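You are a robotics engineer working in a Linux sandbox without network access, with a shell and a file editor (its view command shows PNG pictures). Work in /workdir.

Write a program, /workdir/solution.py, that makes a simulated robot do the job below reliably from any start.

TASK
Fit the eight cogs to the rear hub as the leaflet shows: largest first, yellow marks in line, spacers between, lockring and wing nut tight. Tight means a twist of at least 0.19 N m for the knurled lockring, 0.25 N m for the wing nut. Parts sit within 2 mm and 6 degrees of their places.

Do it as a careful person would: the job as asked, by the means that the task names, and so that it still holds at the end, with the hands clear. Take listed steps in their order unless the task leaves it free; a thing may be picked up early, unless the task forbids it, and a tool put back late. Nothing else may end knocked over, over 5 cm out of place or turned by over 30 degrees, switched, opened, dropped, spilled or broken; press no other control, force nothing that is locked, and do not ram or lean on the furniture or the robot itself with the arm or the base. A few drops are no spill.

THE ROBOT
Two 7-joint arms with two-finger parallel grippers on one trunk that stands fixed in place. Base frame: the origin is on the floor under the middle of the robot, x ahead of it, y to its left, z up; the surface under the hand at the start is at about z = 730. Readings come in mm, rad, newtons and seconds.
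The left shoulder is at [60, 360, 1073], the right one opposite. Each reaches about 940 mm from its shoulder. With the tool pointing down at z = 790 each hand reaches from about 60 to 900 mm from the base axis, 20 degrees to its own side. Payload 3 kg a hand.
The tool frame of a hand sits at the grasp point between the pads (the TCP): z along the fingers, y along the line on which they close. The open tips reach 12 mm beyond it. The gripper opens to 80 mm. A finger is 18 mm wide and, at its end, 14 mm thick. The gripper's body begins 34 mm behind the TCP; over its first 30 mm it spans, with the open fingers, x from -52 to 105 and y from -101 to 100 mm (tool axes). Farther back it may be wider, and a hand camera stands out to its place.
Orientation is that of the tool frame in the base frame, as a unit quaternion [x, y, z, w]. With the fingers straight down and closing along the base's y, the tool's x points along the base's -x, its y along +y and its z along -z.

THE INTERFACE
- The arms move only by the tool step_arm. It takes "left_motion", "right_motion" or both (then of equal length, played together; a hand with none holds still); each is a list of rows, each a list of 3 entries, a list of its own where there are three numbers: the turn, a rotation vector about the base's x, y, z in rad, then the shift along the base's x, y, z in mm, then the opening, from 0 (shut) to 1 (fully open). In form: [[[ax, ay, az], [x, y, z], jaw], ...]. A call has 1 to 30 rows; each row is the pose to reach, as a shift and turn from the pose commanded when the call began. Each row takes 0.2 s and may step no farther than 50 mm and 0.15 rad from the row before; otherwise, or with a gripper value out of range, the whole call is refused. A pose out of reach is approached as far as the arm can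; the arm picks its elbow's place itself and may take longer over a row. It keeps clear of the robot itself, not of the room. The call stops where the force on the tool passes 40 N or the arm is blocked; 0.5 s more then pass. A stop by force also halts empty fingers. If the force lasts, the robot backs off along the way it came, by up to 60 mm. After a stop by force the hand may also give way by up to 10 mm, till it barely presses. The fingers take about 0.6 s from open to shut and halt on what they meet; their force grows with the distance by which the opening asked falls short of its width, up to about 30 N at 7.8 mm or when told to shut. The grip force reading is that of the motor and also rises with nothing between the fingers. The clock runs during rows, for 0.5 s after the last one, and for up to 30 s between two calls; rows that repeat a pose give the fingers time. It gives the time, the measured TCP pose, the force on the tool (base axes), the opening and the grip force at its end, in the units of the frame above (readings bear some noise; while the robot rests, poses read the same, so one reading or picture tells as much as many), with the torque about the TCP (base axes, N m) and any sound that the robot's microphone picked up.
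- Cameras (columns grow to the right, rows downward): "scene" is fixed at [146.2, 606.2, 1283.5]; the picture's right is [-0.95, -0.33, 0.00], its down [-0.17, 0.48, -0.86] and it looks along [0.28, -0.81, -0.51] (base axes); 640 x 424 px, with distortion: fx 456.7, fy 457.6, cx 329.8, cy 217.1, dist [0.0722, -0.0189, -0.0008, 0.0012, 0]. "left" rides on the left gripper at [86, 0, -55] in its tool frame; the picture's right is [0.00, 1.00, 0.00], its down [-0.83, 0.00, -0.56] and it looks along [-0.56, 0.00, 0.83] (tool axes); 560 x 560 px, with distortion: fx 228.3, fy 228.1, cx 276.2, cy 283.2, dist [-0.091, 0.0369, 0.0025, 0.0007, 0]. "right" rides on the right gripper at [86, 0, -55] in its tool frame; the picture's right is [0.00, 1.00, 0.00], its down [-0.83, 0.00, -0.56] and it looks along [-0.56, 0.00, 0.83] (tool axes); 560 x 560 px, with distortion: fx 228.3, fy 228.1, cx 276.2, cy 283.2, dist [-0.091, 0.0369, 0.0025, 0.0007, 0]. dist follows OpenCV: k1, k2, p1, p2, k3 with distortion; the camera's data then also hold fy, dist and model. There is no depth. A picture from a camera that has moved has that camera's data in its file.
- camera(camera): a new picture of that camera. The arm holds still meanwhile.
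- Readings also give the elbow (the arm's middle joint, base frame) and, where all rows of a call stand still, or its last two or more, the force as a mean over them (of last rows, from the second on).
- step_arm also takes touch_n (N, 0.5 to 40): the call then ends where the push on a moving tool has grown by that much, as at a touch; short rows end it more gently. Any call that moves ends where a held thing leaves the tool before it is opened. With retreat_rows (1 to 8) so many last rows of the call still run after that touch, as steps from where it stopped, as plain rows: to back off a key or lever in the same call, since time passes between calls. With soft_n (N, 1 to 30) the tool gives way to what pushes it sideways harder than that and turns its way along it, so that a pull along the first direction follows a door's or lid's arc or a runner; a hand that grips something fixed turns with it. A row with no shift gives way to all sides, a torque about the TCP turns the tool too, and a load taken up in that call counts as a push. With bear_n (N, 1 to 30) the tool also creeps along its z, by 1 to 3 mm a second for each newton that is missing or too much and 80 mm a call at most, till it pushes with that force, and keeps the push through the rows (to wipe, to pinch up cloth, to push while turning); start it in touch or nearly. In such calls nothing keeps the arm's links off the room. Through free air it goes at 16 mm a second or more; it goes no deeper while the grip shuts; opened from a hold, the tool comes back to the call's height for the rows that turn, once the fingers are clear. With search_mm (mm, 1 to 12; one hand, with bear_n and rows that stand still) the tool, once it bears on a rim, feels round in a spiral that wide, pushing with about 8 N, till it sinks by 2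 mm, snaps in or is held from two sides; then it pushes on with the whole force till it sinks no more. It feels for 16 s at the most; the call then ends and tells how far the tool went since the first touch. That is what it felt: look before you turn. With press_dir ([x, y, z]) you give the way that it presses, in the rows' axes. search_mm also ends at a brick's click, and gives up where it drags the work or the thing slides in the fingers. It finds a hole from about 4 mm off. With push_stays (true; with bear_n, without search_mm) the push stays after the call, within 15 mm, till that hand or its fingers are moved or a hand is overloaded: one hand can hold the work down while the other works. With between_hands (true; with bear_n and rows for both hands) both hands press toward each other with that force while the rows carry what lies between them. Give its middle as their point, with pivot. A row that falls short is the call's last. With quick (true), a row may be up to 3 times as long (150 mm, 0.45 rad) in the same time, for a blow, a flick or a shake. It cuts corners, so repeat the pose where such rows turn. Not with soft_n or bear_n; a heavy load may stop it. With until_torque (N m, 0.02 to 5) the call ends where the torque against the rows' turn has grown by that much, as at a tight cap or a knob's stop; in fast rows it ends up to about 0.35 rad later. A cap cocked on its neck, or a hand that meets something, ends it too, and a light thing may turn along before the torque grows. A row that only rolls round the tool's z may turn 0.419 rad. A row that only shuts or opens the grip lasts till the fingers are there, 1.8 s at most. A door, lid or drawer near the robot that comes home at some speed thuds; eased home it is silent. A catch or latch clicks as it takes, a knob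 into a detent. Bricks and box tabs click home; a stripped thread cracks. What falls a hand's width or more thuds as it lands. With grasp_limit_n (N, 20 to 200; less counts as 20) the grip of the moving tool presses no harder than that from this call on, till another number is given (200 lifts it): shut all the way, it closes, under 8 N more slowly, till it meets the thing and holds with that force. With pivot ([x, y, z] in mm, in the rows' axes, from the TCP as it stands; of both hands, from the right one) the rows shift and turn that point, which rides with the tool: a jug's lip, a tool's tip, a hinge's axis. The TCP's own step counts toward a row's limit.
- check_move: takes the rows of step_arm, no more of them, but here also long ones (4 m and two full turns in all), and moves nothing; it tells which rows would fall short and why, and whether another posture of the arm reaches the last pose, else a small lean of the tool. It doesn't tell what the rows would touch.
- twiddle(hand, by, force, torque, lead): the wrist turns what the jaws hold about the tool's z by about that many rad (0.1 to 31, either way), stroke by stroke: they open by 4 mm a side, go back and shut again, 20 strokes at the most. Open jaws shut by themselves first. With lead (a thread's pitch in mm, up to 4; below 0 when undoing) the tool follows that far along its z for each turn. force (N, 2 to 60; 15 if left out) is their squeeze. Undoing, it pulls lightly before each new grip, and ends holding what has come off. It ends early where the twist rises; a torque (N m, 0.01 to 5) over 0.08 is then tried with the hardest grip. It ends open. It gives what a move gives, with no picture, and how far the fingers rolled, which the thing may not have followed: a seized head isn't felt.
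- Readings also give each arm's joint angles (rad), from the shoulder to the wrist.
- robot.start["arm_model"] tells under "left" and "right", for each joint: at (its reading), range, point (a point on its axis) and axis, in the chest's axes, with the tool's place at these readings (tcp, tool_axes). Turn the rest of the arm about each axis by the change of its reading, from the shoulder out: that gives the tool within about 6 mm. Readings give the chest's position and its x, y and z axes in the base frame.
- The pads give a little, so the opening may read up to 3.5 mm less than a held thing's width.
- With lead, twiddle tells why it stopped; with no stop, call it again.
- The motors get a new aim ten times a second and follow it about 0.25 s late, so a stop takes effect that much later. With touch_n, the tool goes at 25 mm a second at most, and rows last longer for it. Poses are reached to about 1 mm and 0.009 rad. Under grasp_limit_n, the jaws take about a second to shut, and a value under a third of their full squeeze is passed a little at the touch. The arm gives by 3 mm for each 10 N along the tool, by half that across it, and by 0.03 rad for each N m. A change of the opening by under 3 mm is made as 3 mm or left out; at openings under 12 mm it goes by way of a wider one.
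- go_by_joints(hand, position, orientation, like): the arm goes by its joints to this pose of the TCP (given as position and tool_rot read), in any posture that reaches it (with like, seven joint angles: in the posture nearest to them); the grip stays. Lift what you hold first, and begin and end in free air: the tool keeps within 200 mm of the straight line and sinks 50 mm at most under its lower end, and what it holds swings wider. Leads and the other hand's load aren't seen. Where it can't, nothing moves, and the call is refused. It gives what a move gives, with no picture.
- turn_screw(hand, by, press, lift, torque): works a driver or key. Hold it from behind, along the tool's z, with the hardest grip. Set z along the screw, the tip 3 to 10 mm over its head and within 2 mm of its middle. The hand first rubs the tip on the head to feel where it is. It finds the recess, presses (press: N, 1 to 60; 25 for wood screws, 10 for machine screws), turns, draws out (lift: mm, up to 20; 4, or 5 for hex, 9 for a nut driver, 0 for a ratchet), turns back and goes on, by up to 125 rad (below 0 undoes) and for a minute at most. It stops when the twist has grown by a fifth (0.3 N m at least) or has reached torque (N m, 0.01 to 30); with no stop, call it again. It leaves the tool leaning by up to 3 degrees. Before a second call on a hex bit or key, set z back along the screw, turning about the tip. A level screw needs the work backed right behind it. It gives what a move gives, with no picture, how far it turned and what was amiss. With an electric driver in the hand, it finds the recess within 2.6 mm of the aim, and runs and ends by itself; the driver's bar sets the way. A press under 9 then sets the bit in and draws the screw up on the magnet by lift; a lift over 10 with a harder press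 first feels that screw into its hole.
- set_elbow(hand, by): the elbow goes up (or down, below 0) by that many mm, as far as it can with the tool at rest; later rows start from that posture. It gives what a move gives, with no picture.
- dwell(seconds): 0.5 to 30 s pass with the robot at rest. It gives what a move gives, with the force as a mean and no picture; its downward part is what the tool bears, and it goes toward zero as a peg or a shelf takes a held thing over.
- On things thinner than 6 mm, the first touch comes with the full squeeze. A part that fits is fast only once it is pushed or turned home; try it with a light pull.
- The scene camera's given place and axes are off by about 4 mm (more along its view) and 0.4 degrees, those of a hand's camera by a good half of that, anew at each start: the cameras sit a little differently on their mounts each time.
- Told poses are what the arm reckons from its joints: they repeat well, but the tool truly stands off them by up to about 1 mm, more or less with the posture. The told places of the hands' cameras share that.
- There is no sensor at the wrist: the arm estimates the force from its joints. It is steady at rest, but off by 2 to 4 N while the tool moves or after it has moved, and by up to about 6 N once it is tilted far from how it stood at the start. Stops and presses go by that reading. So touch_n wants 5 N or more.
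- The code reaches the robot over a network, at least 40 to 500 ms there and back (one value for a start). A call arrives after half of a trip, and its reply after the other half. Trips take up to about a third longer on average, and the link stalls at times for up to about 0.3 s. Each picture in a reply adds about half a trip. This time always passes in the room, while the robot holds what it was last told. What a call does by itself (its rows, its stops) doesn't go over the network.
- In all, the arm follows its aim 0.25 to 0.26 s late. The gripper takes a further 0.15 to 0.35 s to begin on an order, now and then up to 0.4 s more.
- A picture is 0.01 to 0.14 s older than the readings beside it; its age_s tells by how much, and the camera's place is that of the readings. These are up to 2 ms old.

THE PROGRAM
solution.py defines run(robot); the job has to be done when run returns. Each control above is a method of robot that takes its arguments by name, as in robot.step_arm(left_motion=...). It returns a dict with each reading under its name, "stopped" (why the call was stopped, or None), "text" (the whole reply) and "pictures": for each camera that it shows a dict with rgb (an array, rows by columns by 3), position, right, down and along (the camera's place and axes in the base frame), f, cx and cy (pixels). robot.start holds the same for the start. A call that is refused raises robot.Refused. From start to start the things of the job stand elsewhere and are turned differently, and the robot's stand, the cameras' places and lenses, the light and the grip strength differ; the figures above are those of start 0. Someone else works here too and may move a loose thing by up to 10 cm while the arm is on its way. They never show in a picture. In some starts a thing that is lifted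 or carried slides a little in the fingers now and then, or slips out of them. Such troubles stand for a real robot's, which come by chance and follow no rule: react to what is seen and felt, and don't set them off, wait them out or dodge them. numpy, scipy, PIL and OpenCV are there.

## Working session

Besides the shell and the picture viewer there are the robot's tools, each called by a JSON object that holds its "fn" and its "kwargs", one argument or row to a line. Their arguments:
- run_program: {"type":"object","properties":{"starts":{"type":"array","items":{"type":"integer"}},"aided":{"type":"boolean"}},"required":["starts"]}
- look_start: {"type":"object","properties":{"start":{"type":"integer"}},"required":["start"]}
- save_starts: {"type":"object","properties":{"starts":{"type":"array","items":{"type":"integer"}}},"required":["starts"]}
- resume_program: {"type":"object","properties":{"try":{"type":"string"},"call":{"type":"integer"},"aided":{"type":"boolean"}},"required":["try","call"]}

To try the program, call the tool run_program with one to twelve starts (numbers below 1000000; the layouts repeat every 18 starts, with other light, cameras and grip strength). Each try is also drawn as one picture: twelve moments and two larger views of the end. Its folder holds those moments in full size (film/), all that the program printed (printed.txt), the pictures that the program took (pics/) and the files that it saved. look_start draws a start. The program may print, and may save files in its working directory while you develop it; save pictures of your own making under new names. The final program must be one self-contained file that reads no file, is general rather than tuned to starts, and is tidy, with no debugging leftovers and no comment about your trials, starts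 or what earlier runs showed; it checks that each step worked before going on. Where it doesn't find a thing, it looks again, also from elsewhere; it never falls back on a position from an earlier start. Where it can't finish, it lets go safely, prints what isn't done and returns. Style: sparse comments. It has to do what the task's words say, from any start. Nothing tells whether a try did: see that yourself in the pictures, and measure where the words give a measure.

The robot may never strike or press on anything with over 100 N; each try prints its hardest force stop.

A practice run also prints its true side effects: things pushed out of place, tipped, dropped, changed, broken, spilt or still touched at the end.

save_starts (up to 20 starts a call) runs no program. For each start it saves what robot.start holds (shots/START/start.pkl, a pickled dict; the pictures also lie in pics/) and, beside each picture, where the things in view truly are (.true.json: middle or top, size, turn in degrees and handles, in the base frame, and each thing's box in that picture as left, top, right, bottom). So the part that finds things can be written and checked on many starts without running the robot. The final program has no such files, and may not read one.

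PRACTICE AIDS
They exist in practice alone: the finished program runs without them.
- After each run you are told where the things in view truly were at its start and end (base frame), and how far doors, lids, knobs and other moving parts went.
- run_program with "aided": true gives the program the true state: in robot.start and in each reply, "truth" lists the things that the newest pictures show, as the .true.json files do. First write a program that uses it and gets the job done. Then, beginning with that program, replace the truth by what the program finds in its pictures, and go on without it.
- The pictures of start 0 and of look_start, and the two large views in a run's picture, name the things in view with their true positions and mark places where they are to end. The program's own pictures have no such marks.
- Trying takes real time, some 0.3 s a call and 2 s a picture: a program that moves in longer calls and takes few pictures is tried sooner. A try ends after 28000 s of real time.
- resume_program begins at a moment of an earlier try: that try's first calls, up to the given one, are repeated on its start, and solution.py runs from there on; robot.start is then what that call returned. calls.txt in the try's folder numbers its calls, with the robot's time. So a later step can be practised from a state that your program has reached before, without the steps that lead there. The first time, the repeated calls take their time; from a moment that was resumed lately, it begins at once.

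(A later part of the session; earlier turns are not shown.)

```bash
cd /workdir && cat dev/sm dev/lg; ls -d */ | head -50; ls runs 2>/dev/null | tail -5; dev/sm 026 | cut -c1-220 | head -80
```

```text
#!/usr/bin/env python3
# compact summary of runs
import sys,re,glob
for f in sys.argv[1:]:
  for d in sorted(glob.glob(f'/workdir/runs/{f}*')):
    out=[]; tw=[]
    for l in open(d+'/log.txt'):
        l=re.sub(r' +',' ',l.strip())
        m=re.match(r'(\S+) #(\d+) (.*)',l)
        if not m:
            if 'Error' in l: out.append('\n  '+l[:150])
            continue
        t,c,r=m.groups()
        if r.startswith('< let_go'): tw.append(r.split()[2].replace('0.','.'))
        elif r.startswith('CHECK'):
            k=re.match(r'CHECK (.*) (\S+) dz (\S+) (.*)',r); n=k[1].replace('-tooth cog','T').replace('spacer ','s')
            tr=re.search(r'([-\d.]+)\], ([-\d.]+), ([-\d.]+)\)',k[4])
            out.append(f"{n}:{k[2][1:]}/{k[3]}"+(f"({tr[1]}"+(f",{float(tr[2]):.0f}" if n[-1]=='T' else '')+(f",t{tr[3]}" if float(tr[3]) else '')+")" if tr else '')+(' tw '+' '.join(tw[-5:])+f' n{len(tw)}' if tw else '')); tw=[]
        elif r.startswith('! ') and not r.startswith('! mount') or 'REFUSED' in r or r.startswith('Not ') : out.append(f'\n  [{t} #{c} {r[:110]}]')
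        elif 'heard' in r: out.append(f'[#{c} {re.search("heard: [a-z ]*",r)[0]}]')
        elif r.startswith('< deep_enough False'): out.append(f'[#{c} shallow]')
        elif r=='end': out.append(f'END {t}s')
    print(d.split('/')[-1],' '.join(out))
#!/bin/bash
# lg folder from to : compact log between calls
awk -v a=${2:-0} -v b=${3:-99999} '{n=substr($2,2)+0} n>=a && n<=b || $2 !~ /^#/' /workdir/runs/$1/log.txt | grep -vE '^\s*[0-9.]+ #[0-9]+ +(> (let_go|spot_hub|in_hand|deep_enough|line_up|thread_on|take |approach|mount|check)|look |< (line_up|thread_on|mount|take ))' | sed -E "s/ q [-0-9. ]+ (-?[0-9.]+) / q7 \1 /; s/ cpu [0-9.]+//; s/\{'bear_n.*went since the first touch:/FEEL/; s/'//g; s/ step / /; s/ +/ /g; s/; the commanded pose is now the measured one//; s/stopped in row/STOP/" | cut -c1-${4:-200}
dev/
pics/
runs/
shots/
src/
start0/
025_start3
025_start4
025_start9
026_start0
026_start9
026_start0 21T:.26/20.0(855.0,-90,t9) s1:.68/-0.4(837.0) 19T:.56/2.5(840.0,-90) s2:.68/0.5(842.0) 17T:.44/1.3(844.0,-90) s3:.67/1.2(846.0) 16T:.50/2.4(849.0,-90) s4:.68/1.1(851.0) 15T:.47/1.7(853.0,-90) s5:.67/0.8(856.0)
  [692.4 #366 ! thread_on it would not go on] [#391 shallow] [#399 shallow] [#408 shallow] [#417 shallow] [#426 shallow] 
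  [816.8 #427 ! thread_on it would not go on] [#453 shallow] [#462 shallow] [#471 shallow] [#480 shallow] [#489 shallow] 
  [942.6 #490 ! thread_on it would not go on] [#515 shallow] [#524 shallow] 13T:.51/1.4(863.0,-89) s7:.66/0.5(865.0) 12T:.56/1.5(867.0,-90) lockring:.65/1.0 tw -.13 .30 .38 .14 .49 n12 sleeve:.51/-0.7(881.0) washer:.67/-
026_start9 21T:.30/21.4(854.0,-90,t9) s1:.67/1.2(837.0) 19T:.63/1.6(840.0,-90) s2:.71/0.1(842.0) 17T:.47/2.5(844.0,-90) s3:.63/0.3(846.0) 16T:.56/2.0(849.0,-90) s4:.68/0.8(851.0) 15T:.54/1.6(853.0,-90) s5:.65/1.5(856.0) 
  [717.7 #366 ! thread_on it would not go on] 
  [748.7 #382 ! line_up it slipped out of the fingers] 
  [748.7 #382 ! thread_on it slipped out of the fingers] [#421 shallow] [#430 shallow] [#439 shallow] [#447 shallow] [#456 shallow] 
  [916.4 #457 ! thread_on it would not go on] [#483 shallow] [#491 shallow] 13T:.57/1.7(863.0,-89) s7:.63/0.7(865.0) 12T:.62/1.6(867.0,-90) lockring:.63/1.3 tw .22 .20 .00 .28 .44 n14 [#629 shallow] [#638 shallow] [#647 
  [1449.9 #702 ! take the fingers closed to 35 mm] wing nut:.14/-0.4 tw -.08 -.05 -.05 .59 .91 n15 END 1664.5s
```

```bash
cd /workdir && dev/lg 026_start9 530 640 230
```

```text
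1054.1 #530 . r 2 479.4 -190.1 950.9 y-90.0 t33.5 w 80.0 g 0.1 F [0.7, -1.5, -0.4] Tz 0.25 q7 1.1 
1055.7 #531 . r 4 479.1 -243.0 979.1 y-89.5 t33.6 w 80.0 g 0.1 F [0.4, -1.6, -0.7] Tz 0.2 q7 1.1 
1059.5 #532 . l 15 444.4 47.2 949.3 y-24.6 t0.3 w 66.0 g 0.0 F [-2.9, 0.7, 1.5] Tz -0.01 q7 0.3 
1061.5 #533 . l 6 445.7 46.9 814.7 y-24.4 t0.2 w 66.0 g 0.2 F [-0.5, 0.7, 0.6] Tz -0.06 q7 0.4 
1061.5 #534 pin 12-tooth cog 0.70 P(446.1 46.6 762.0 y-164.8 l0.0) true [([445.0, 47.0, 762.0], -75.0, 0)]
1061.5 #534 < approach Grip(left 446.1 46.6 771.5 y-24.8 t0.0 ((0, 9.5), 0))
1064.7 #535 . l 9 446.4 46.6 771.4 y-24.3 t0.4 w 66.0 g 0.0 F [-1.0, 1.4, 1.8] Tz 0.19 q7 0.5 {touch_n: 8} 
1066.9 #536 . l 3 445.7 46.6 771.9 y-24.7 t0.4 w 50.6 g 17.8 F [-0.3, 1.1, 1.3] Tz 0.29 q7 0.5 {grasp_limit_n: 20} 
1068.3 #537 . l 3 445.7 46.6 771.8 y-24.7 t0.4 w 50.4 g 22.7 F [-0.4, 1.2, 1.4] Tz 0.3 q7 0.5 {grasp_limit_n: 200} 
1069.9 #538 . l 4 446.2 46.3 787.5 y-24.7 t0.4 w 50.4 g 23.2 F [-1.6, 0.8, -1.0] Tz 0.12 q7 0.5 
1071.9 #539 . r 6 478.7 -400.2 980.8 y-89.6 t33.8 w 80.0 g 0.1 F [0.5, -0.9, -0.6] Tz 0.21 q7 0.9 
1073.6 #540 . l 4 445.8 46.2 934.8 y-24.7 t0.4 w 50.4 g 23.1 F [0.4, 0.4, 0.2] Tz 0.14 q7 0.3 
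1075.6 #541 . l 6 531.9 -109.5 934.4 y-40.2 t0.3 w 50.4 g 22.7 F [-0.5, 1.3, 1.6] Tz 0.02 q7 0.2 
1075.6 #542 < in_hand P(529.5 -107.4 926.7 y179.5 l0.6) q 0.65 true [([531.0, -109.0, 925.0], -91.0, 0)]
1075.6 #542 < spot_hub True P(479.6 -65.1 870.5 y-179.6 l0.0) agree 0.52
1078.3 #543 . l 7 482.3 -67.0 933.4 y-39.3 t0.6 w 50.4 g 22.7 F [0.3, 0.0, 0.9] Tz 0.19 q7 0.2 
1078.3 #544 < in_hand P(479.9 -64.8 925.8 y-179.4 l0.5) q 0.67 true [([481.0, -66.0, 924.0], -90.0, 1)]
1078.3 #544 < spot_hub True P(479.6 -65.0 870.6 y-179.6 l0.0) agree 0.51
1081.9 #545 . l 11 482.0 -67.8 881.4 y-39.7 t0.3 w 50.4 g 22.3 F [0.7, 0.7, 1.0] Tz 0.16 q7 0.3 {touch_n: 8} 
1083.3 #546 . l 2 481.9 -66.9 881.7 y-39.2 t0.6 w 50.4 g 23.0 F [0.8, 0.7, 1.8] Tz 0.06 q7 0.3 
1090.1 #547 . l 3 480.6 -65.3 876.3 y-39.4 t0.4 w 50.4 g 22.4 F [1.2, 0.3, 0.0] Tz 0.0 q7 0.3 FEEL [-1.4, 1.7, -4.1], STOP 3 (left hand): it sank and bears again, or is held from two sides]
1090.1 #547 < deep_enough True P(478.3 -63.1 868.6 y-179.6 l0.4)
1091.1 #548 . l 1 480.7 -65.5 877.3 y-39.4 t0.4 w 50.4 g 22.1 F [0.7, 0.4, 0.0] Tz 0.11 q7 0.3 
1092.9 #549 . l 3 480.7 -65.5 877.3 y-39.4 t0.4 w 60.5 g 0.1 F [-0.1, 0.5, 0.4] Tz 0.12 q7 0.3 
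1094.1 #550 . l 2 480.4 -65.8 935.7 y-39.4 t0.5 w 60.5 g 0.0 F [-1.1, 0.4, -0.4] Tz 0.11 q7 0.2 
1098.4 #551 . l 17 479.5 60.1 949.9 y89.9 t34.4 w 80.0 g 0.0 F [-2.3, 1.6, -0.6] Tz 0.36 q7 1.3 
1100.0 #552 . l 4 479.8 59.6 895.1 y90.1 t33.9 w 80.0 g 0.0 F [-2.3, 3.2, 1.2] Tz 0.31 q7 1.1 
1100.0 #553 < spot_hub True P(480.5 -64.8 870.5 y-179.5 l0.0) agree 0.58
1100.0 #553 CHECK 12-tooth cog 0.62 dz 1.6 [([480.0, -65.0, 867.0], -90.0, 0)]
1100.0 #553 < check [0.62,P(480.5 -64.8 868.8 y-179.5 l0.0)]
1100.0 #553 ========= lockring
1102.1 #554 . l 1 479.7 59.9 930.4 y90.3 t33.9 w 56.0 g 0.1 F [-0.8, 2.6, 0.8] Tz 0.28 q7 1.2 
1105.6 #555 . l 13 340.2 34.8 949.4 y-0.6 t0.2 w 56.0 g 0.1 F [-3.4, 0.2, 0.0] Tz 0.0 q7 0.8 
1107.6 #556 . l 6 340.7 33.6 798.1 y0.2 t0.1 w 56.0 g 0.0 F [-0.3, 0.9, 0.6] Tz 0.14 q7 1.1 
1107.6 #557 pin lockring 0.79 P(340.6 35.0 746.0 y0.0 l0.0) true []
1107.6 #557 < approach Grip(left 340.6 35.0 755.5 y0.0 t0.0 ((0, 9.5), 0))
1110.7 #558 . l 9 340.3 35.3 756.1 y0.2 t0.0 w 56.0 g 0.0 F [-1.4, 1.8, 1.0] Tz 0.3 q7 1.2 {touch_n: 8} 
1112.9 #559 . l 3 340.5 35.3 755.7 y0.2 t0.0 w 40.2 g 17.8 F [-1.9, 1.8, 0.2] Tz 0.27 q7 1.2 {grasp_limit_n: 20} 
1114.3 #560 . l 3 340.6 35.3 755.7 y0.2 t0.0 w 40.0 g 22.4 F [-1.9, 1.8, 0.3] Tz 0.29 q7 1.2 {grasp_limit_n: 200} 
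1116.0 #561 . l 4 340.5 35.0 771.9 y0.2 t0.0 w 40.0 g 22.6 F [-1.8, -0.4, -1.0] Tz -0.04 q7 1.2 
1117.6 #562 . l 4 340.2 34.8 940.9 y0.2 t0.1 w 40.0 g 23.0 F [-0.9, 1.1, -0.8] Tz 0.04 q7 0.8 
1120.0 #563 . l 8 550.8 -64.0 940.3 y0.1 t0.3 w 40.0 g 23.1 F [-1.8, 1.5, -0.5] Tz 0.21 q7 0.9 
1120.0 #564 < in_hand P(550.4 -63.9 930.8 y0.1 l0.3) q 0.85 true []
1120.0 #564 < spot_hub False P(480.5 -64.8 870.5 y-179.5 l0.0) agree 0.32
1120.0 #564 < spot_hub True P(480.2 -65.6 870.5 y-179.6 l0.0) agree 0.50
1122.9 #565 . l 7 480.8 -65.9 941.3 y-0.3 t0.3 w 40.0 g 22.6 F [0.3, 1.5, 0.3] Tz 0.16 q7 0.9 
1122.9 #566 < in_hand P(480.5 -65.8 931.8 y-0.3 l0.3) q 0.78 true []
1122.9 #566 < spot_hub True P(479.9 -65.5 870.6 y-179.5 l0.0) agree 0.52
1126.5 #567 . l 11 480.3 -65.4 889.9 y-0.0 t0.4 w 40.0 g 23.1 F [-1.3, 2.2, -0.2] Tz 0.15 q7 1.0 {touch_n: 8} 
1127.7 #568 . l 2 480.4 -65.1 888.9 y0.1 t0.4 w 40.0 g 22.6 F [-2.6, 4.6, -1.9] Tz 0.2 q7 1.0 
1145.1 #569 . l 3 480.0 -64.9 887.6 y-0.8 t1.1 w 40.2 g 22.8 F [2.4, -0.7, 5.9] Tz 0.24 q7 1.0 FEEL [-0.5, 0.2, -0.8]]
1145.1 #569 < deep_enough True P(479.7 -64.6 878.1 y-0.8 l1.1)
1145.1 #569 > screw_down left lockring P(0.4 0.1 9.5 y180.0 l180.0)
1148.3 #570 . l 12 479.6 -64.4 886.7 y103.1 t1.0 w 40.2 g 23.1 F [1.1, -1.7, 4.9] Tz 0.11 q7 -3.1 
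1150.6 #571 . l 3 479.7 -64.5 886.7 y103.1 t0.9 w 52.1 g 0.0 F [-2.0, 0.6, 0.4] Tz 0.16 q7 -3.1 
1150.6 #571 < let_go -0.05
1154.0 #572 . l 13 478.4 -63.5 884.2 y7.0 t1.0 w 52.1 g 0.1 F [-1.3, 0.7, -1.4] Tz -0.05 q7 1.1 
1157.8 #573 . l 13 477.7 -66.0 884.2 y103.9 t1.2 w 40.0 g 23.3 F [-0.8, -8.4, 0.2] Tz 0.11 q7 -3.1 
1159.8 #574 . l 3 477.8 -67.1 884.0 y103.8 t1.0 w 52.1 g 0.1 F [-2.2, -0.2, 0.1] Tz 0.09 q7 -3.1 
1159.8 #574 < let_go 0.02
1163.3 #575 . l 13 478.2 -63.8 884.1 y8.3 t0.9 w 52.1 g 0.1 F [-1.6, 1.1, 0.5] Tz 0.14 q7 1.1 
1167.2 #576 . l 13 477.6 -64.7 883.3 y104.5 t1.2 w 39.9 g 22.9 F [-5.8, -2.2, 0.7] Tz 0.1 q7 -3.1 
1169.6 #577 . l 3 477.5 -64.7 883.3 y104.5 t1.2 w 51.9 g 0.0 F [-1.9, 0.5, 0.8] Tz 0.16 q7 -3.1 
1169.6 #577 < let_go -0.06
1173.0 #578 . l 13 478.8 -63.5 882.9 y8.7 t0.9 w 51.9 g 0.1 F [-0.2, 0.8, 0.3] Tz 0.22 q7 1.1 
1176.9 #579 . l 13 477.4 -64.3 881.9 y104.5 t1.1 w 40.0 g 23.0 F [-4.9, -2.5, 0.5] Tz 0.06 q7 -3.1 
1178.7 #580 . l 3 478.3 -64.0 883.1 y104.5 t0.9 w 52.0 g 0.2 F [-2.1, -1.5, -0.2] Tz -0.01 q7 -3.1 
1178.7 #580 < let_go 0.07
1182.1 #581 . l 13 478.8 -63.7 882.7 y8.6 t1.3 w 52.0 g 0.1 F [-0.1, 1.7, 0.0] Tz 0.16 q7 1.1 
1185.9 #582 . l 13 477.5 -64.9 881.9 y105.0 t1.0 w 39.9 g 22.3 F [-3.5, -2.3, -0.7] Tz 0.07 q7 -3.1 
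1187.7 #583 . l 3 478.2 -63.5 881.8 y105.1 t1.0 w 51.9 g 0.0 F [-0.6, 1.8, -0.7] Tz 0.05 q7 -3.1 
1187.7 #583 < let_go 0.02
1191.1 #584 . l 13 478.2 -63.7 881.7 y8.9 t1.1 w 51.9 g 0.0 F [-0.9, 0.4, 1.3] Tz 0.07 q7 1.1 
1194.9 #585 . l 13 477.6 -64.6 880.9 y104.8 t1.0 w 40.0 g 22.7 F [-1.9, -3.1, 1.0] Tz 0.07 q7 -3.1 
1196.7 #586 . l 3 478.4 -63.5 881.9 y104.8 t1.0 w 52.0 g 0.1 F [-0.1, 0.8, -0.4] Tz 0.1 q7 -3.1 
1196.7 #586 < let_go -0.03
1200.2 #587 . l 13 478.6 -63.5 880.9 y9.2 t1.1 w 51.9 g 0.0 F [-3.4, 1.2, 0.4] Tz 0.12 q7 1.1 
1204.0 #588 . l 13 477.4 -63.9 880.6 y105.1 t1.0 w 40.0 g 22.9 F [-2.5, 1.8, 0.6] Tz 0.19 q7 -3.1 
1205.8 #589 . l 3 478.6 -63.7 880.9 y105.0 t1.0 w 52.1 g 0.1 F [-0.2, 1.6, -0.2] Tz 0.13 q7 -3.1 
1205.8 #589 < let_go 0.06
1209.2 #590 . l 13 478.8 -63.7 881.0 y8.9 t1.0 w 52.1 g 0.0 F [-0.6, 0.7, 0.4] Tz 0.04 q7 1.1 
1216.7 #591 . l 13 478.6 -64.7 881.8 y-150.1 t1.3 w 39.9 g 22.7 F [-1.5, 1.0, 0.9] Tz 0.17 q7 -1.4 [stops so far: 1, the hardest at 40 N, STOP 10 (left hand): the force on the tool passed its limit at 40 N (the readings are from a
1218.3 #592 . l 3 478.8 -65.6 881.9 y-150.1 t1.4 w 51.9 g 0.0 F [-0.8, 0.7, 1.0] Tz 0.07 q7 -1.4 [stops so far: 1, the hardest at 40 N]
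1218.3 #592 < let_go 0.10
1221.1 #593 . l 7 478.0 -65.8 881.2 y91.0 t1.3 w 39.9 g 22.9 F [-4.0, 1.0, -2.4] Tz 0.06 q7 -3.4 [stops so far: 1, the hardest at 40 N]
1222.7 #594 . l 3 478.9 -65.7 882.3 y91.5 t1.3 w 51.9 g 0.2 F [-0.1, 0.5, -1.8] Tz 0.14 q7 -3.3 [stops so far: 1, the hardest at 40 N]
1222.7 #594 < let_go -0.08
1226.1 #595 . l 13 479.3 -65.3 881.4 y-4.9 t1.3 w 51.9 g 0.1 F [-1.9, -1.0, 0.5] Tz 0.11 q7 0.9 [stops so far: 1, the hardest at 40 N]
1229.7 #596 . l 12 478.4 -65.9 881.9 y104.1 t1.5 w 40.2 g 23.1 F [-5.0, 0.6, 2.2] Tz 0.45 q7 -3.1 [stops so far: 1, the hardest at 40 N]
1232.0 #597 . l 3 478.4 -65.9 881.8 y104.1 t1.4 w 52.1 g 0.0 F [-0.7, 2.1, 0.1] Tz 0.23 q7 -3.1 [stops so far: 1, the hardest at 40 N]
1232.0 #597 < let_go 0.22
1235.4 #598 . l 13 479.2 -64.8 881.3 y8.0 t1.3 w 52.1 g 0.1 F [-2.5, 1.1, -0.2] Tz 0.05 q7 1.1 [stops so far: 1, the hardest at 40 N]
1239.2 #599 . l 13 478.2 -65.8 881.2 y105.0 t1.5 w 40.2 g 23.1 F [-4.3, -0.6, 2.1] Tz 0.25 q7 -3.1 [stops so far: 1, the hardest at 40 N]
1241.0 #600 . l 3 478.9 -65.2 880.4 y105.0 t1.5 w 52.1 g 0.2 F [-1.3, 0.3, -0.8] Tz 0.05 q7 -3.1 [stops so far: 1, the hardest at 40 N]
1241.0 #600 < let_go 0.20
1241.0 #600 > nip_up left lockring
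1242.4 #601 . l 6 480.2 -65.0 881.3 y105.0 t1.4 w 44.5 g 1.0 F [-3.5, 1.6, 0.7] Tz 0.12 q7 -3.1 [stops so far: 2, the hardest at 40 N, STOP 1 (left hand): the force on the tool passed its limit at 40 N (the readings are from after
1244.2 #602 . l 3 480.1 -65.0 881.2 y105.0 t1.4 w 52.3 g 0.1 F [-2.1, 2.2, 0.1] Tz 0.12 q7 -3.1 [stops so far: 2, the hardest at 40 N]
1244.2 #602 < let_go 0.00
1246.6 #603 . l 6 478.4 -65.5 880.9 y93.9 t1.5 w 39.9 g 22.7 F [-5.2, 0.6, 0.4] Tz 0.39 q7 -3.3 [stops so far: 2, the hardest at 40 N]
1248.7 #604 . l 3 478.3 -65.5 880.9 y93.9 t1.5 w 51.9 g 0.0 F [-0.5, -0.1, -0.2] Tz 0.11 q7 -3.3 [stops so far: 2, the hardest at 40 N]
1248.7 #604 < let_go 0.28
1252.1 #605 . l 13 479.8 -64.7 881.3 y-2.6 t1.3 w 51.9 g 0.1 F [-1.2, -0.8, 0.3] Tz 0.21 q7 0.9 [stops so far: 2, the hardest at 40 N]
1254.5 #606 . l 6 479.8 -65.8 881.2 y-13.9 t1.3 w 40.0 g 22.9 F [-1.5, -2.8, 0.0] Tz 0.46 q7 0.7 [stops so far: 2, the hardest at 40 N]
1256.3 #607 . l 3 479.4 -65.1 881.2 y-14.5 t1.3 w 52.0 g 0.1 F [-0.7, 1.2, 0.6] Tz 0.02 q7 0.7 [stops so far: 2, the hardest at 40 N]
1256.3 #607 < let_go 0.44
1256.3 #607 < nip_up True
1256.3 #607 < screw_down None
1257.5 #608 . l 2 480.1 -64.6 935.1 y-14.5 t1.3 w 52.0 g 0.1 F [-1.5, 2.1, -1.1] Tz 0.02 q7 0.7 [stops so far: 2, the hardest at 40 N]
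1261.1 #609 . l 14 479.5 59.3 950.2 y90.4 t34.5 w 80.0 g 0.1 F [-2.0, 2.2, -1.1] Tz 0.29 q7 1.3 [stops so far: 2, the hardest at 40 N]
1262.8 #610 . l 4 479.9 59.0 896.5 y89.8 t33.8 w 80.0 g 0.0 F [-0.2, 2.8, 0.1] Tz 0.17 q7 1.1 [stops so far: 2, the hardest at 40 N]
1262.8 #611 < spot_hub True P(479.1 -65.0 870.5 y178.9 l0.0) agree 0.36
1262.8 #611 CHECK lockring 0.63 dz 1.3 []
1262.8 #611 < check [0.63,P(479.1 -65.0 873.3 y178.9 l0.0)]
1262.8 #611 ========= sleeve
1264.6 #612 . l 2 480.0 59.4 949.7 y89.9 t33.7 w 80.0 g 0.0 F [-0.5, 1.8, 0.0] Tz 0.23 q7 1.3 [stops so far: 2, the hardest at 40 N]
1266.0 #613 . l 3 479.3 86.4 980.5 y89.7 t33.8 w 80.0 g 0.0 F [-1.8, 3.5, 0.6] Tz 0.16 q7 1.3 [stops so far: 2, the hardest at 40 N]
1268.2 #614 . r 6 317.8 -204.1 949.4 y-75.4 t19.1 w 32.8 g 0.1 F [0.8, -1.6, -0.5] Tz 0.12 q7 1.3 [stops so far: 2, the hardest at 40 N]
1270.2 #615 . r 6 319.3 -203.8 800.1 y-75.5 t19.7 w 32.8 g 0.1 F [0.1, -1.2, -1.2] Tz 0.2 q7 0.7 [stops so far: 2, the hardest at 40 N]
1270.2 #616 pin sleeve 0.66 P(317.7 -200.4 748.0 y0.0 l0.0) true [([318.0, -201.0, 748.0], 1.0, 0)]
1270.2 #616 < approach Grip(right 318.0 -201.2 758.0 y-75.0 t20.0 ((20, 10.0), 0))
1273.3 #617 . r 9 317.2 -201.4 758.4 y-75.1 t19.9 w 32.8 g 0.0 F [0.3, -1.8, -0.7] Tz 0.18 q7 0.3 {touch_n: 8} [stops so far: 2, the hardest at 40 N]
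1275.5 #618 . r 3 317.2 -201.4 758.4 y-75.1 t19.9 w 17.2 g 18.1 F [0.5, -1.8, -0.7] Tz 0.19 q7 0.3 {grasp_limit_n: 20} [stops so far: 2, the hardest at 40 N]
1277.0 #619 . r 3 317.2 -201.4 758.4 y-75.1 t19.9 w 17.2 g 18.5 F [0.4, -1.8, -0.8] Tz 0.18 q7 0.3 {grasp_limit_n: 200} [stops so far: 2, the hardest at 40 N]
1278.5 #620 . r 4 317.4 -200.8 774.0 y-75.1 t19.9 w 17.2 g 18.8 F [0.2, -2.0, -1.5] Tz 0.17 q7 0.4 [stops so far: 2, the hardest at 40 N]
1280.2 #621 . l 4 478.8 153.7 979.5 y89.2 t33.8 w 80.0 g 0.1 F [-1.7, 2.2, 0.3] Tz 0.43 q7 1.2 [stops so far: 2, the hardest at 40 N]
1281.8 #622 . r 4 317.3 -202.2 943.7 y-75.8 t19.1 w 17.2 g 18.0 F [0.1, -2.6, -0.7] Tz 0.12 q7 1.3 [stops so far: 2, the hardest at 40 N]
1283.8 #623 . r 6 479.2 -134.9 943.0 y-89.8 t20.0 w 17.2 g 18.8 F [0.4, 0.1, -1.1] Tz 0.22 q7 1.5 [stops so far: 2, the hardest at 40 N]
1283.8 #624 < in_hand P(479.5 -129.3 938.1 y-14.8 l0.1) q 0.55 true [([480.0, -134.0, 933.0], -13.0, 1)]
1283.8 #624 < spot_hub True P(476.7 -65.2 870.5 y178.1 l0.0) agree 0.50
1286.6 #625 . r 7 476.4 -70.6 939.0 y-90.3 t20.2 w 17.2 g 18.1 F [0.0, -0.4, -0.3] Tz 0.13 q7 1.7 [stops so far: 2, the hardest at 40 N]
1286.6 #626 < in_hand P(476.5 -64.0 934.2 y-15.3 l0.2) q 0.52 true [([477.0, -70.0, 927.0], -14.0, 1)]
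1286.6 #626 < spot_hub True P(476.8 -65.2 870.4 y178.1 l0.0) agree 0.51
1288.9 #627 . r 4 476.8 -71.5 926.5 y-89.9 t19.9 w 17.2 g 18.6 F [0.5, -1.8, 0.3] Tz 0.37 q7 1.6 {touch_n: 8} [stops so far: 2, the hardest at 40 N, "STOP 4 (right hand): the force on the tool changed by as much as was asked; the 
1290.1 #628 . r 2 477.0 -71.6 926.3 y-89.8 t20.1 w 17.2 g 18.3 F [-1.9, -2.9, 9.0] Tz 0.4 q7 1.6 [stops so far: 2, the hardest at 40 N]
1301.9 #629 . r 3 476.9 -66.2 895.4 y-90.7 t18.8 w 17.2 g 18.2 F [-0.4, -1.1, 0.8] Tz 0.27 q7 1.7 FEEL [-0.1, 5.6, -31.3], stops so far: 2, the hardest at 40 N, STOP 3 (right hand): it sank and bears again, or is held from two sid
1301.9 #629 < deep_enough False P(477.4 -59.7 890.4 y-16.2 l3.1)
1304.4 #630 . r 8 476.7 -66.7 934.2 y-90.7 t18.7 w 17.2 g 18.0 F [1.0, -0.6, -0.5] Tz 0.19 q7 1.7 [stops so far: 2, the hardest at 40 N]
1305.4 #631 . r 1 476.7 -66.4 938.0 y-90.7 t18.7 w 17.2 g 18.8 F [0.0, -0.7, -0.5] Tz 0.11 q7 1.7 [stops so far: 2, the hardest at 40 N]
1307.0 #632 . r 4 476.7 -141.9 939.2 y-90.2 t20.1 w 17.2 g 18.5 F [0.4, -1.0, 0.0] Tz 0.15 q7 1.5 [stops so far: 2, the hardest at 40 N]
1307.0 #633 < in_hand P(476.7 -135.4 934.3 y-15.1 l0.3) q 0.49 true [([477.0, -141.0, 928.0], -14.0, 1)]
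1307.0 #633 < spot_hub True P(476.7 -65.4 870.5 y177.9 l0.0) agree 0.47
1309.8 #634 . r 7 476.7 -72.1 937.6 y-90.1 t20.1 w 17.2 g 18.6 F [-0.2, -2.1, -0.2] Tz 0.16 q7 1.7 [stops so far: 2, the hardest at 40 N]
1309.8 #635 < in_hand P(476.7 -65.5 932.7 y-15.1 l0.3) q 0.45 true [([477.0, -71.0, 926.0], -14.0, 1)]
1309.8 #635 < spot_hub True P(477.0 -65.4 870.5 y177.9 l0.0) agree 0.48
1312.1 #636 . r 3 476.6 -71.5 926.0 y-90.0 t20.2 w 17.2 g 18.9 F [1.2, -1.4, -0.5] Tz 0.21 q7 1.6 {touch_n: 8} [stops so far: 2, the hardest at 40 N, "STOP 3 (right hand): the force on the tool changed by as much as was asked; the
1313.3 #637 . r 2 478.4 -71.2 926.3 y-89.6 t19.8 w 17.2 g 18.7 F [-0.2, -0.3, 5.6] Tz 0.14 q7 1.6 [stops so far: 2, the hardest at 40 N]
1321.9 #638 . r 3 477.5 -66.4 894.6 y-89.4 t17.8 w 17.2 g 18.7 F [0.6, 0.1, 0.7] Tz 0.21 q7 1.7 FEEL [-0.9, 4.9, -31.7], stops so far: 2, the hardest at 40 N, STOP 3 (right hand): it sank and bears again, or is held from two sides
1321.9 #638 < deep_enough False P(477.5 -60.0 889.5 y-14.5 l2.3)
1324.5 #639 . r 9 477.7 -66.5 935.1 y-89.4 t17.8 w 17.2 g 18.8 F [-0.9, -0.3, -0.4] Tz 0.17 q7 1.7 [stops so far: 2, the hardest at 40 N]
1325.5 #640 . r 1 477.7 -66.4 937.9 y-89.4 t17.8 w 17.2 g 18.2 F [0.7, -0.5, -1.5] Tz 0.1 q7 1.7 [stops so far: 2, the hardest at 40 N]
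```

```bash
cd /workdir && dev/lg 026_start0 0 75 170 | cut -c1-170; grep ===== runs/026_start0/log.txt | awk '{printf "%s %s %s | ", $1,$4,$5}'
```

```text
 0.0 #0 layout 0
 0.0 #0 > survey
 2.0 #1 . l 7 569.5 170.0 1039.9 y-0.2 t34.2 w 79.9 g 0.1 F [-0.7, -1.7, 1.5] Tz 0.18 q7 0.3 
 2.0 #2 calibrate 0.85 [ 3.4 0. -2.5]
 4.7 #3 . r 7 569.6 -250.7 1040.0 y0.1 t34.1 w 79.9 g 0.1 F [1.1, 2.0, 1.4] Tz 0.21 q7 0.2 
 4.7 #4 calibrate 0.87 [ 0.4 0.9 -1. ]
 4.7 #4 > find_stripe
 9.2 #5 . r 7 479.9 -162.9 950.2 y0.0 t0.1 w 79.9 g 0.1 F [-0.6, 3.2, 1.3] Tz -0.2 q7 0.4 
 9.2 #6 < spot_hub True P(480.2 -164.9 870.5 y0.7 l0.0) agree 0.61
 9.2 #6 < spot_hub True P(480.2 -164.9 870.5 y-179.4 l0.0) agree 0.61
 9.2 #6 < find_stripe True
 11.8 #7 . r 7 530.3 -264.8 930.3 y-0.4 t34.0 w 79.9 g 0.1 F [2.3, 2.6, 1.2] Tz -0.11 q7 0.1 
 14.2 #9 . r 7 530.6 -444.7 929.8 y0.2 t33.9 w 79.9 g 0.1 F [0.6, 1.5, 2.4] Tz -0.04 q7 -0.1 
 16.9 #11 . l 8 530.9 -65.2 930.2 y0.2 t33.6 w 79.9 g 0.0 F [-0.3, -1.3, 0.5] Tz 0.28 q7 0.6 
 19.3 #13 . l 7 530.4 135.2 929.6 y0.1 t34.3 w 79.9 g 0.0 F [1.5, -0.6, 1.4] Tz 0.34 q7 0.3 
 19.3 #14 > take_stock [v,v,v,v] [[200,800],[-620,480]] [21-tooth cog,spacer 1,19-tooth cog,spacer 2,17-tooth cog,spacer 3]
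 19.3 #14 < take_stock None 21g:0.59(444 50 762) sp1:0.71(400 -290 756) 19g:0.55(339 147 762) sp2:0.71(551 -450 756) 17g:0.57(561 51 762) sp3:0.70(476 -409 757) 16g:0.59(
 19.3 #14 > search []
 19.3 #14 < search None
 19.3 #14 < survey None
 19.3 #14 ========= 21-tooth cog
 28.5 #15 . l 11 450.2 14.6 950.4 y-80.2 t0.3 w 79.9 g 0.1 F [0.1, -0.5, 0.7] Tz 0.15 q7 -0.6 
 30.4 #16 . l 6 450.5 14.8 813.6 y-80.0 t0.1 w 79.9 g 0.1 F [-0.3, -0.8, 0.8] Tz 0.04 q7 -0.5 
 30.4 #17 pin 21-tooth cog 0.58 P(446.2 50.4 762.0 y-169.9 l0.0) true [([445.0, 50.0, 762.0], -80.0, 0)]
 30.4 #17 < approach Grip(left 446.2 50.4 753.2 y-79.9 t0.0 ((0, -8.8), 36))
 34.1 #18 . l 13 452.7 15.0 753.3 y-80.0 t0.2 w 79.9 g 0.2 F [-0.6, -0.3, 0.5] Tz 0.12 q7 -0.5 {touch_n: 8} 
 37.4 #19 . l 13 446.4 49.6 753.8 y-80.0 t0.6 w 79.9 g 0.0 F [0.9, -0.2, 1.2] Tz -0.03 q7 -0.5 {touch_n: 8} 
 38.9 #20 . l 3 446.4 49.5 753.8 y-80.0 t0.6 w 75.1 g 0.0 F [0.9, -0.1, 1.3] Tz -0.03 q7 -0.5 
 41.5 #21 . l 9 446.0 49.9 769.8 y-80.0 t0.6 w 75.1 g 0.0 F [0.4, -1.5, -0.1] Tz 0.2 q7 -0.5 
 41.5 #21 > hand_over 21-tooth cog P(0.0 0.0 -6.4 y-90.0 l180.0)
 42.4 #22 . r 1 530.6 -444.7 949.5 y0.4 t33.9 w 79.9 g 0.0 F [1.2, 0.2, 2.1] Tz -0.17 q7 -0.1 
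 44.1 #23 . r 5 479.9 -525.1 980.2 y0.2 t33.9 w 79.9 g 0.1 F [2.2, 1.7, 0.6] Tz -0.05 q7 -0.3 
 47.0 #24 . l 11 445.9 50.3 930.1 y-80.0 t0.6 w 75.1 g 0.2 F [-0.5, 1.1, 0.0] Tz 0.19 q7 -0.7 
 51.7 #25 . l 20 481.9 -235.5 949.4 y-89.2 t0.3 w 75.1 g 0.0 F [-1.8, -0.6, 0.7] Tz 0.16 q7 -0.5 
 53.4 #26 . l 5 480.8 -234.8 918.8 y-89.2 t0.4 w 75.1 g 0.4 F [-1.1, -1.2, 0.6] Tz 0.07 q7 -0.5 
 53.4 #27 < in_hand P(479.9 -231.8 927.1 y-179.0 l0.3) q 0.85 true [([480.0, -234.0, 926.0], -89.0, 0)]
 53.4 #27 < spot_hub True P(480.6 -164.1 870.5 y-179.8 l0.0) agree 0.56
 55.9 #28 . l 7 480.6 -167.0 917.2 y-90.3 t0.1 w 75.1 g 0.0 F [-0.3, -0.9, 0.7] Tz 0.1 q7 -0.5 
 55.9 #29 < in_hand P(479.8 -164.0 925.5 y179.9 l0.2) q 0.85 true [([480.0, -166.0, 924.0], -90.0, 0)]
 55.9 #29 < spot_hub True P(480.6 -164.1 870.9 y-179.8 l0.0) agree 0.55
 58.8 #30 . l 8 481.7 -167.5 877.7 y-89.8 t0.1 w 75.1 g 0.4 F [0.6, 0.3, 1.3] Tz 0.07 q7 -0.5 {touch_n: 8} 
 62.0 #31 . r 12 481.3 -384.7 950.4 y0.2 t90.0 w 24.6 g 0.1 F [-0.9, 1.4, 1.0] Tz -0.53 q7 -1.2 
 63.8 #32 . r 5 480.6 -253.1 885.8 y-0.2 t90.2 w 24.6 g 0.1 F [0.1, -1.5, 1.8] Tz -0.41 q7 -1.3 
 66.7 #33 . r 11 481.0 -200.0 886.4 y-0.2 t90.2 w 24.6 g 0.0 F [-1.0, 0.2, 2.7] Tz -0.44 q7 -1.3 {touch_n: 8} 
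 68.2 #34 . r 3 481.0 -200.1 886.3 y-0.2 t90.2 w 1.9 g 30.2 F [-0.4, 0.8, 2.0] Tz -0.28 q7 -1.3 
 69.8 #35 . l 3 481.8 -167.3 878.1 y-89.7 t0.1 w 79.9 g 0.2 F [1.9, -1.2, 1.7] Tz 0.08 q7 -0.5 
 70.8 #36 . l 1 481.6 -167.3 877.1 y-89.7 t0.1 w 79.9 g 0.0 F [1.9, -1.2, 1.5] Tz 0.12 q7 -0.5 
 73.3 #37 . l 9 481.9 -126.6 877.1 y-89.7 t0.3 w 79.9 g 0.0 F [1.5, -1.2, 2.5] Tz -0.03 q7 -0.5 
 74.4 #38 . l 2 481.8 -67.2 941.8 y-89.8 t0.2 w 79.9 g 0.1 F [-0.1, -1.2, 2.9] Tz 0.06 q7 -0.7 
 79.1 #39 . l 20 481.4 -81.2 939.9 y65.9 t29.6 w 79.9 g 0.0 F [2.2, 2.5, 2.5] Tz 0.12 q7 1.3 
 80.6 #40 . l 4 480.1 -84.3 940.2 y89.9 t33.8 w 79.9 g 0.0 F [0.7, 2.0, 2.0] Tz 0.25 q7 1.5 
 81.9 #41 . l 3 480.4 -114.6 926.7 y89.7 t33.8 w 79.9 g 0.1 F [0.8, -0.1, 1.8] Tz 0.28 q7 1.6 
 81.9 #42 < in_hand P(481.1 -165.6 889.6 y-179.6 l0.6) q 0.90 true [([481.0, -166.0, 886.0], -90.0, 0)]
 81.9 #42 < spot_hub True P(481.0 -164.9 870.5 y-179.8 l0.0) agree 0.52
 83.9 #43 . r 4 480.6 -198.9 870.9 y-0.5 t90.0 w 1.9 g 30.4 F [0.4, 0.6, 2.3] Tz -0.14 q7 -1.3 {touch_n: 8} 
 85.0 #44 . r 2 480.8 -199.9 870.6 y-1.1 t90.3 w 1.9 g 29.9 F [-0.3, 0.9, 3.0] Tz -0.24 q7 -1.3 
 91.1 #45 . r 3 480.2 -198.9 849.3 y-0.5 t89.9 w 1.9 g 30.0 F [1.0, 0.6, 0.7] Tz -0.1 q7 -1.3 FEEL [-0.6, 0.9, -21.1], STOP 3 (right hand): it sank and bears again, or is
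 91.1 #45 < deep_enough True P(480.1 -164.4 852.5 y-179.2 l0.4)
 93.0 #46 . r 6 480.3 -199.2 864.2 y-0.0 t90.0 w 1.9 g 30.1 F [-1.1, 0.6, 3.1] Tz -0.6 q7 -1.3 
 94.7 #47 . r 3 480.4 -199.2 864.2 y-0.0 t90.0 w 29.7 g 0.0 F [-1.1, 0.6, 3.1] Tz -0.6 q7 -1.3 
 96.8 #48 . r 7 480.4 -231.4 864.4 y-0.0 t90.0 w 29.7 g 0.1 F [-0.7, 1.9, 0.3] Tz -0.42 q7 -1.3 
 97.9 #49 . r 2 480.5 -271.5 914.2 y-0.2 t89.9 w 29.7 g 0.1 F [1.1, -1.1, 0.6] Tz -0.42 q7 -1.2 
 99.5 #50 . r 4 480.4 -385.1 990.3 y0.3 t90.0 w 29.7 g 0.1 F [-2.5, 1.0, 0.3] Tz -0.71 q7 -1.1 
 102.6 #51 . r 12 481.1 -384.9 990.6 y-0.2 t0.2 w 29.7 g 0.1 F [1.4, 1.8, 0.3] Tz 0.02 q7 -0.1 
 102.6 #51 < hand_over None
 103.5 #52 . l 1 480.3 -114.3 934.8 y89.7 t33.8 w 79.9 g 0.1 F [1.0, -0.5, 1.3] Tz 0.08 q7 1.6 
 104.6 #53 . l 2 481.1 -40.1 950.0 y89.8 t33.9 w 79.9 g 0.1 F [1.8, 0.2, 2.1] Tz 0.1 q7 1.5 
 106.1 #54 . l 4 481.1 -39.8 895.5 y90.3 t33.8 w 79.9 g 0.0 F [1.4, 1.6, 1.5] Tz 0.29 q7 1.3 
 106.1 #55 < spot_hub True P(480.3 -164.9 870.5 y-179.4 l0.0) agree 0.48
 106.1 #55 CHECK 21-tooth cog 0.26 dz 20.0 [([480.0, -165.0, 855.0], -90.0, 9)]
 106.1 #55 < check [0.26,P(480.3 -164.9 855.0 y-179.4 l0.0)]
 106.1 #55 ========= spacer 1
 107.7 #56 . l 2 481.2 -39.9 950.0 y90.3 t33.8 w 79.9 g 0.1 F [1.1, -0.3, 1.0] Tz 0.06 q7 1.5 
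 109.2 #57 . l 4 479.9 -1.1 980.3 y90.3 t33.8 w 79.9 g 0.0 F [-0.2, 0.1, 1.1] Tz 0.14 q7 1.5 
 112.3 #58 . r 12 551.9 -289.9 949.8 y-90.2 t34.2 w 56.7 g 0.1 F [1.2, 0.9, 1.5] Tz 0.05 q7 1.0 
 114.2 #59 . r 6 551.2 -291.3 808.0 y-89.9 t33.9 w 56.7 g 0.1 F [1.3, 0.0, 2.0] Tz -0.17 q7 0.8 
 114.2 #60 pin spacer 1 0.76 P(550.2 -290.1 756.5 y91.5 l0.0) true [([550.0, -290.0, 756.0], -90.0, 0)]
 114.2 #60 < approach Grip(right 550.2 -291.5 764.0 y-88.5 t34.0 ((34, 7.5), 0))
 117.1 #61 . r 9 550.2 -291.0 764.6 y-88.2 t33.9 w 56.7 g 0.1 F [-0.5, 0.2, 2.1] Tz -0.26 q7 0.7 {touch_n: 8} 
 119.2 #62 . r 3 550.0 -290.9 764.1 y-88.4 t33.9 w 41.3 g 17.9 F [-0.5, 1.0, 1.8] Tz -0.16 q7 0.7 {grasp_limit_n: 20} 
 120.5 #63 . r 3 550.0 -290.9 764.1 y-88.4 t33.9 w 41.0 g 29.4 F [-0.4, 1.0, 1.8] Tz -0.17 q7 0.7 {grasp_limit_n: 200} 
 122.0 #64 . r 4 550.2 -290.7 780.2 y-88.4 t33.9 w 41.0 g 30.0 F [0.9, 0.5, -0.2] Tz -0.29 q7 0.7 
 123.6 #65 . l 4 480.1 54.1 980.1 y90.3 t33.8 w 79.9 g 0.0 F [-0.8, 1.9, 1.7] Tz 0.44 q7 1.4 
 125.1 #66 . r 4 550.0 -291.2 933.8 y-88.4 t33.9 w 41.0 g 29.5 F [0.8, 0.3, -0.3] Tz 0.02 q7 1.0 
 126.6 #67 . r 4 480.1 -236.9 933.5 y-90.1 t34.0 w 41.0 g 29.4 F [1.2, 2.1, 1.7] Tz -0.22 q7 1.0 
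 126.6 #68 < in_hand P(480.1 -235.4 926.0 y90.0 l0.2) q 0.87 true [([480.0, -236.0, 926.0], -92.0, 0)]
 126.6 #68 < spot_hub True P(479.6 -164.9 870.5 y-179.7 l0.0) agree 0.46
 129.1 #69 . r 7 480.2 -165.4 933.1 y-89.9 t34.1 w 41.0 g 28.9 F [1.7, 0.1, 0.1] Tz -0.01 q7 1.1 
 129.1 #70 < in_hand P(480.2 -164.1 925.6 y90.0 l0.3) q 0.80 true [([480.0, -164.0, 925.0], -92.0, 0)]
 129.1 #70 < spot_hub True P(479.9 -164.7 870.4 y-179.8 l0.0) agree 0.48
 132.5 #71 . r 11 480.0 -166.5 881.6 y-90.1 t34.0 w 41.0 g 29.0 F [1.2, 1.6, 1.8] Tz 0.1 q7 0.9 {touch_n: 8} 
 133.7 #72 . r 2 479.4 -165.6 881.9 y-89.8 t34.1 w 41.0 g 29.2 F [1.6, 0.4, 1.5] Tz 0.17 q7 0.9 
 153.5 #73 . r 3 480.0 -165.4 851.0 y-90.8 t33.5 w 41.0 g 29.7 F [0.5, 0.2, -0.2] Tz -0.28 q7 0.9 FEEL [0.1, 0.2, 0.1], STOP 3 (right hand): it sank and bears again, or i
 153.5 #73 < deep_enough True P(480.0 -164.2 843.5 y89.2 l0.5)
 154.4 #74 . r 1 480.1 -165.4 851.9 y-90.8 t33.5 w 41.0 g 29.4 F [0.0, 0.0, 0.7] Tz -0.25 q7 0.9 
 156.0 #75 . r 3 480.1 -165.3 851.9 y-90.8 t33.5 w 51.0 g 0.1 F [0.0, 0.0, 0.8] Tz -0.25 q7 0.9 
19.3 21-tooth cog | 106.1 spacer 1 | 159.9 19-tooth cog | 202.2 spacer 2 | 246.4 17-tooth cog | 283.4 spacer 3 | 328.2 16-tooth cog | 368.6 spacer 4 | 411.0 15-tooth cog | 462.4 spacer 5 | 501.8 14-tooth cog | 547.6 spacer 6 | 583.5 13-tooth cog | 1034.5 spacer 7 | 1089.3 12-tooth cog | 1134.5 lockring  | 1270.1 sleeve  | 1306.2 washer  | 1347.6 wing nut | 
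```

```bash
cd /workdir && cat dev/load.py; ls runs | tr '\n' ' '; ls -t dev | head -20; nproc
```

```text
import glob,sys,pickle,json,os
sys.path.insert(0,'/workdir/dev')
for _f in sorted(glob.glob('/workdir/src/[a-y]_*.py')): exec(compile(open(_f).read(),_f,'exec'))
from cam import save,grid,bright
np.set_printoptions(suppress=True,linewidth=200,precision=2)
STARTS=(18,20,21,22,24,26,29,31,34,35)
COGT={21:(-35,215,-80),19:(-140,310,-115),17:(80,215,-60),16:(80,320,-105),15:(-148,200,-90),14:(-35,325,-70),13:(80,120,-125),12:(-35,112,-75)}
SP=[(-80,-125),(70,-125),(-5,-165),(70,-205),(-5,-245),(70,-285),(-5,-325)]
def loadpic(png):
    d=json.load(open(png[:-4]+'.json')); d['rgb']=cv2.imread(png)[:,:,::-1].copy(); return d
def start_eyes(n):
    st=pickle.load(open(f'/workdir/shots/{n%18}/start.pkl','rb'))
    return st,{s:Eye(st['pictures'][s],Pose(st[s+'_position'],Rotation.from_quat(st[s+'_tool_rot']).as_matrix())) for s in('left','right')}
def dataset(n):
    d=pickle.load(open(f'/workdir/runs/018_start{n}/views.pkl','rb')); st,eyes=start_eyes(n); d['eyes']=eyes; d['q']={}
    for s,e in eyes.items():
        V=[v for v in d['views'] if v['side']==s]
        d['q'][s]=e.calibrate([v['pic'] for v in V[:3]],V[0]['width'])
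    d['V']=[eyes[v['side']].view(v['pic'],toolof(v['pic'],v['side']),v['width']) for v in d['views']]
    for s,e in eyes.items(): e.mat[:]=mat_tint([v for v,u in zip(d['V'],d['views']) if u['side']==s][:1],d['H'])
    return d
def overlay(view,placed,up=Z,scale=3,pad=12,box=None,g=0.6):
    uv,n,w=trace(view,placed,up)
    lo=np.clip(uv.min(0)-pad,0,540).astype(int); hi=np.clip(uv.max(0)+pad,20,560).astype(int)
    if box is not None: m=np.clip((lo+hi)//2,box//2,560-box//2); lo,hi=m-box//2,m+box//2
    im=cv2.resize(bright(view.rgb[lo[1]:hi[1],lo[0]:hi[0]],g),None,fx=scale,fy=scale,interpolation=cv2.INTER_CUBIC)
    for a,ww in zip(uv,w): cv2.circle(im,tuple(((a-lo+.5)*scale).astype(int).tolist()),1,(0,255,0) if ww>0.3 else (255,0,255) if ww>0 else (0,0,255),-1)
    return im

_a=np.radians(34.18); MOUNT=Pose([85.7,0,-55.1],np.array([[0,1,0],[-np.cos(_a),0,-np.sin(_a)],[-np.sin(_a),0,np.cos(_a)]]).T)
def campose(p): return Pose(p['position'],Rotation.from_matrix(np.array([p['right'],p['down'],p['along']],float).T).as_matrix())
def toolof(pic,side): return (campose(pic)@MOUNT.inverse()).moved([0.8,0.4,1.35] if side=='right' else [0,0,-0.2])
def runeyes(folder):
    eyes={}
    for s in('left','right'):
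        p=loadpic(f'{folder}/pics/000_{s}.png'); eyes[s]=Eye(p,toolof(p,s)); eyes[s].q=eyes[s].calibrate([p],80); eyes[s].mat[:]=(-0.31,0.03)
    return eyes
def picfiles(folder):
    calls=[int(l.split()[0]) for l in open(f'/workdir/runs/{folder}/calls.txt') if 'camera' in l]
    files=sorted((f for f in glob.glob(f'/workdir/runs/{folder}/pics/*.png') if not os.path.basename(f).startswith('000')),key=lambda f:int(os.path.basename(f).split('_')[0]))
    return dict(zip(calls[::-1],files[::-1]))
def looks(folder):
    L=pickle.load(open(f'/workdir/runs/{folder}/looks.pkl','rb')); out={}; F=picfiles(folder)
    for l in L:
        if l['call'] not in F: continue
        l['file']=F[l['call']]; out[l['call']]=l; l['tool']=Pose(l['p'],l['R']); l['hubpose']=Pose(*l['hub']); l['parts']=[ORDER[i] for i in l['mounted']]
    return out
def viewof(l,solids=True):
    pic=loadpic(l['file']); e=Eye(pic,l['tool']); e.mount=Pose(*l['mount']); e.mat[:]=l['mat']; v=e.view(pic,l['tool'],l['width'])
    if solids: v.solids=hub_solids(l['hubpose'],l['parts'])
    return v
002_start0 003_start0 004_start0 005_start0 006_start0 007_start0 008_start0 008_start10 008_start13 008_start9 009_start0 009_start9 010_start9 011_start6 012_start6 013_start0 013_start10 013_start6 013_start9 014_start9 015_start9 016_start9 017_start0 017_start13 017_start16 017_start6 017_start9 018_start18 018_start20 018_start21 018_start22 018_start24 018_start26 018_start29 018_start31 018_start34 018_start35 019_start0 019_start26 020_start26 021_start0 021_start10 021_start4 021_start6 021_start7 021_start9 022_start0 022_start10 022_start4 022_start6 022_start7 022_start9 023_start0 023_start10 023_start2 023_start4 023_start7 023_start9 024_start0 024_start10 024_start3 024_start7 024_start9 025_start0 025_start13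 025_start16 025_start3 025_start4 025_start9 026_start0 026_start9 sm
exp4.py
pr
exp3.py
exp2.py
lg
load.py
exp1.py
build.sh
p.py
foot.pkl
bundle.py
pnp.py
base.py
kin.py
fit.py
cam.py
mont.py
2
```

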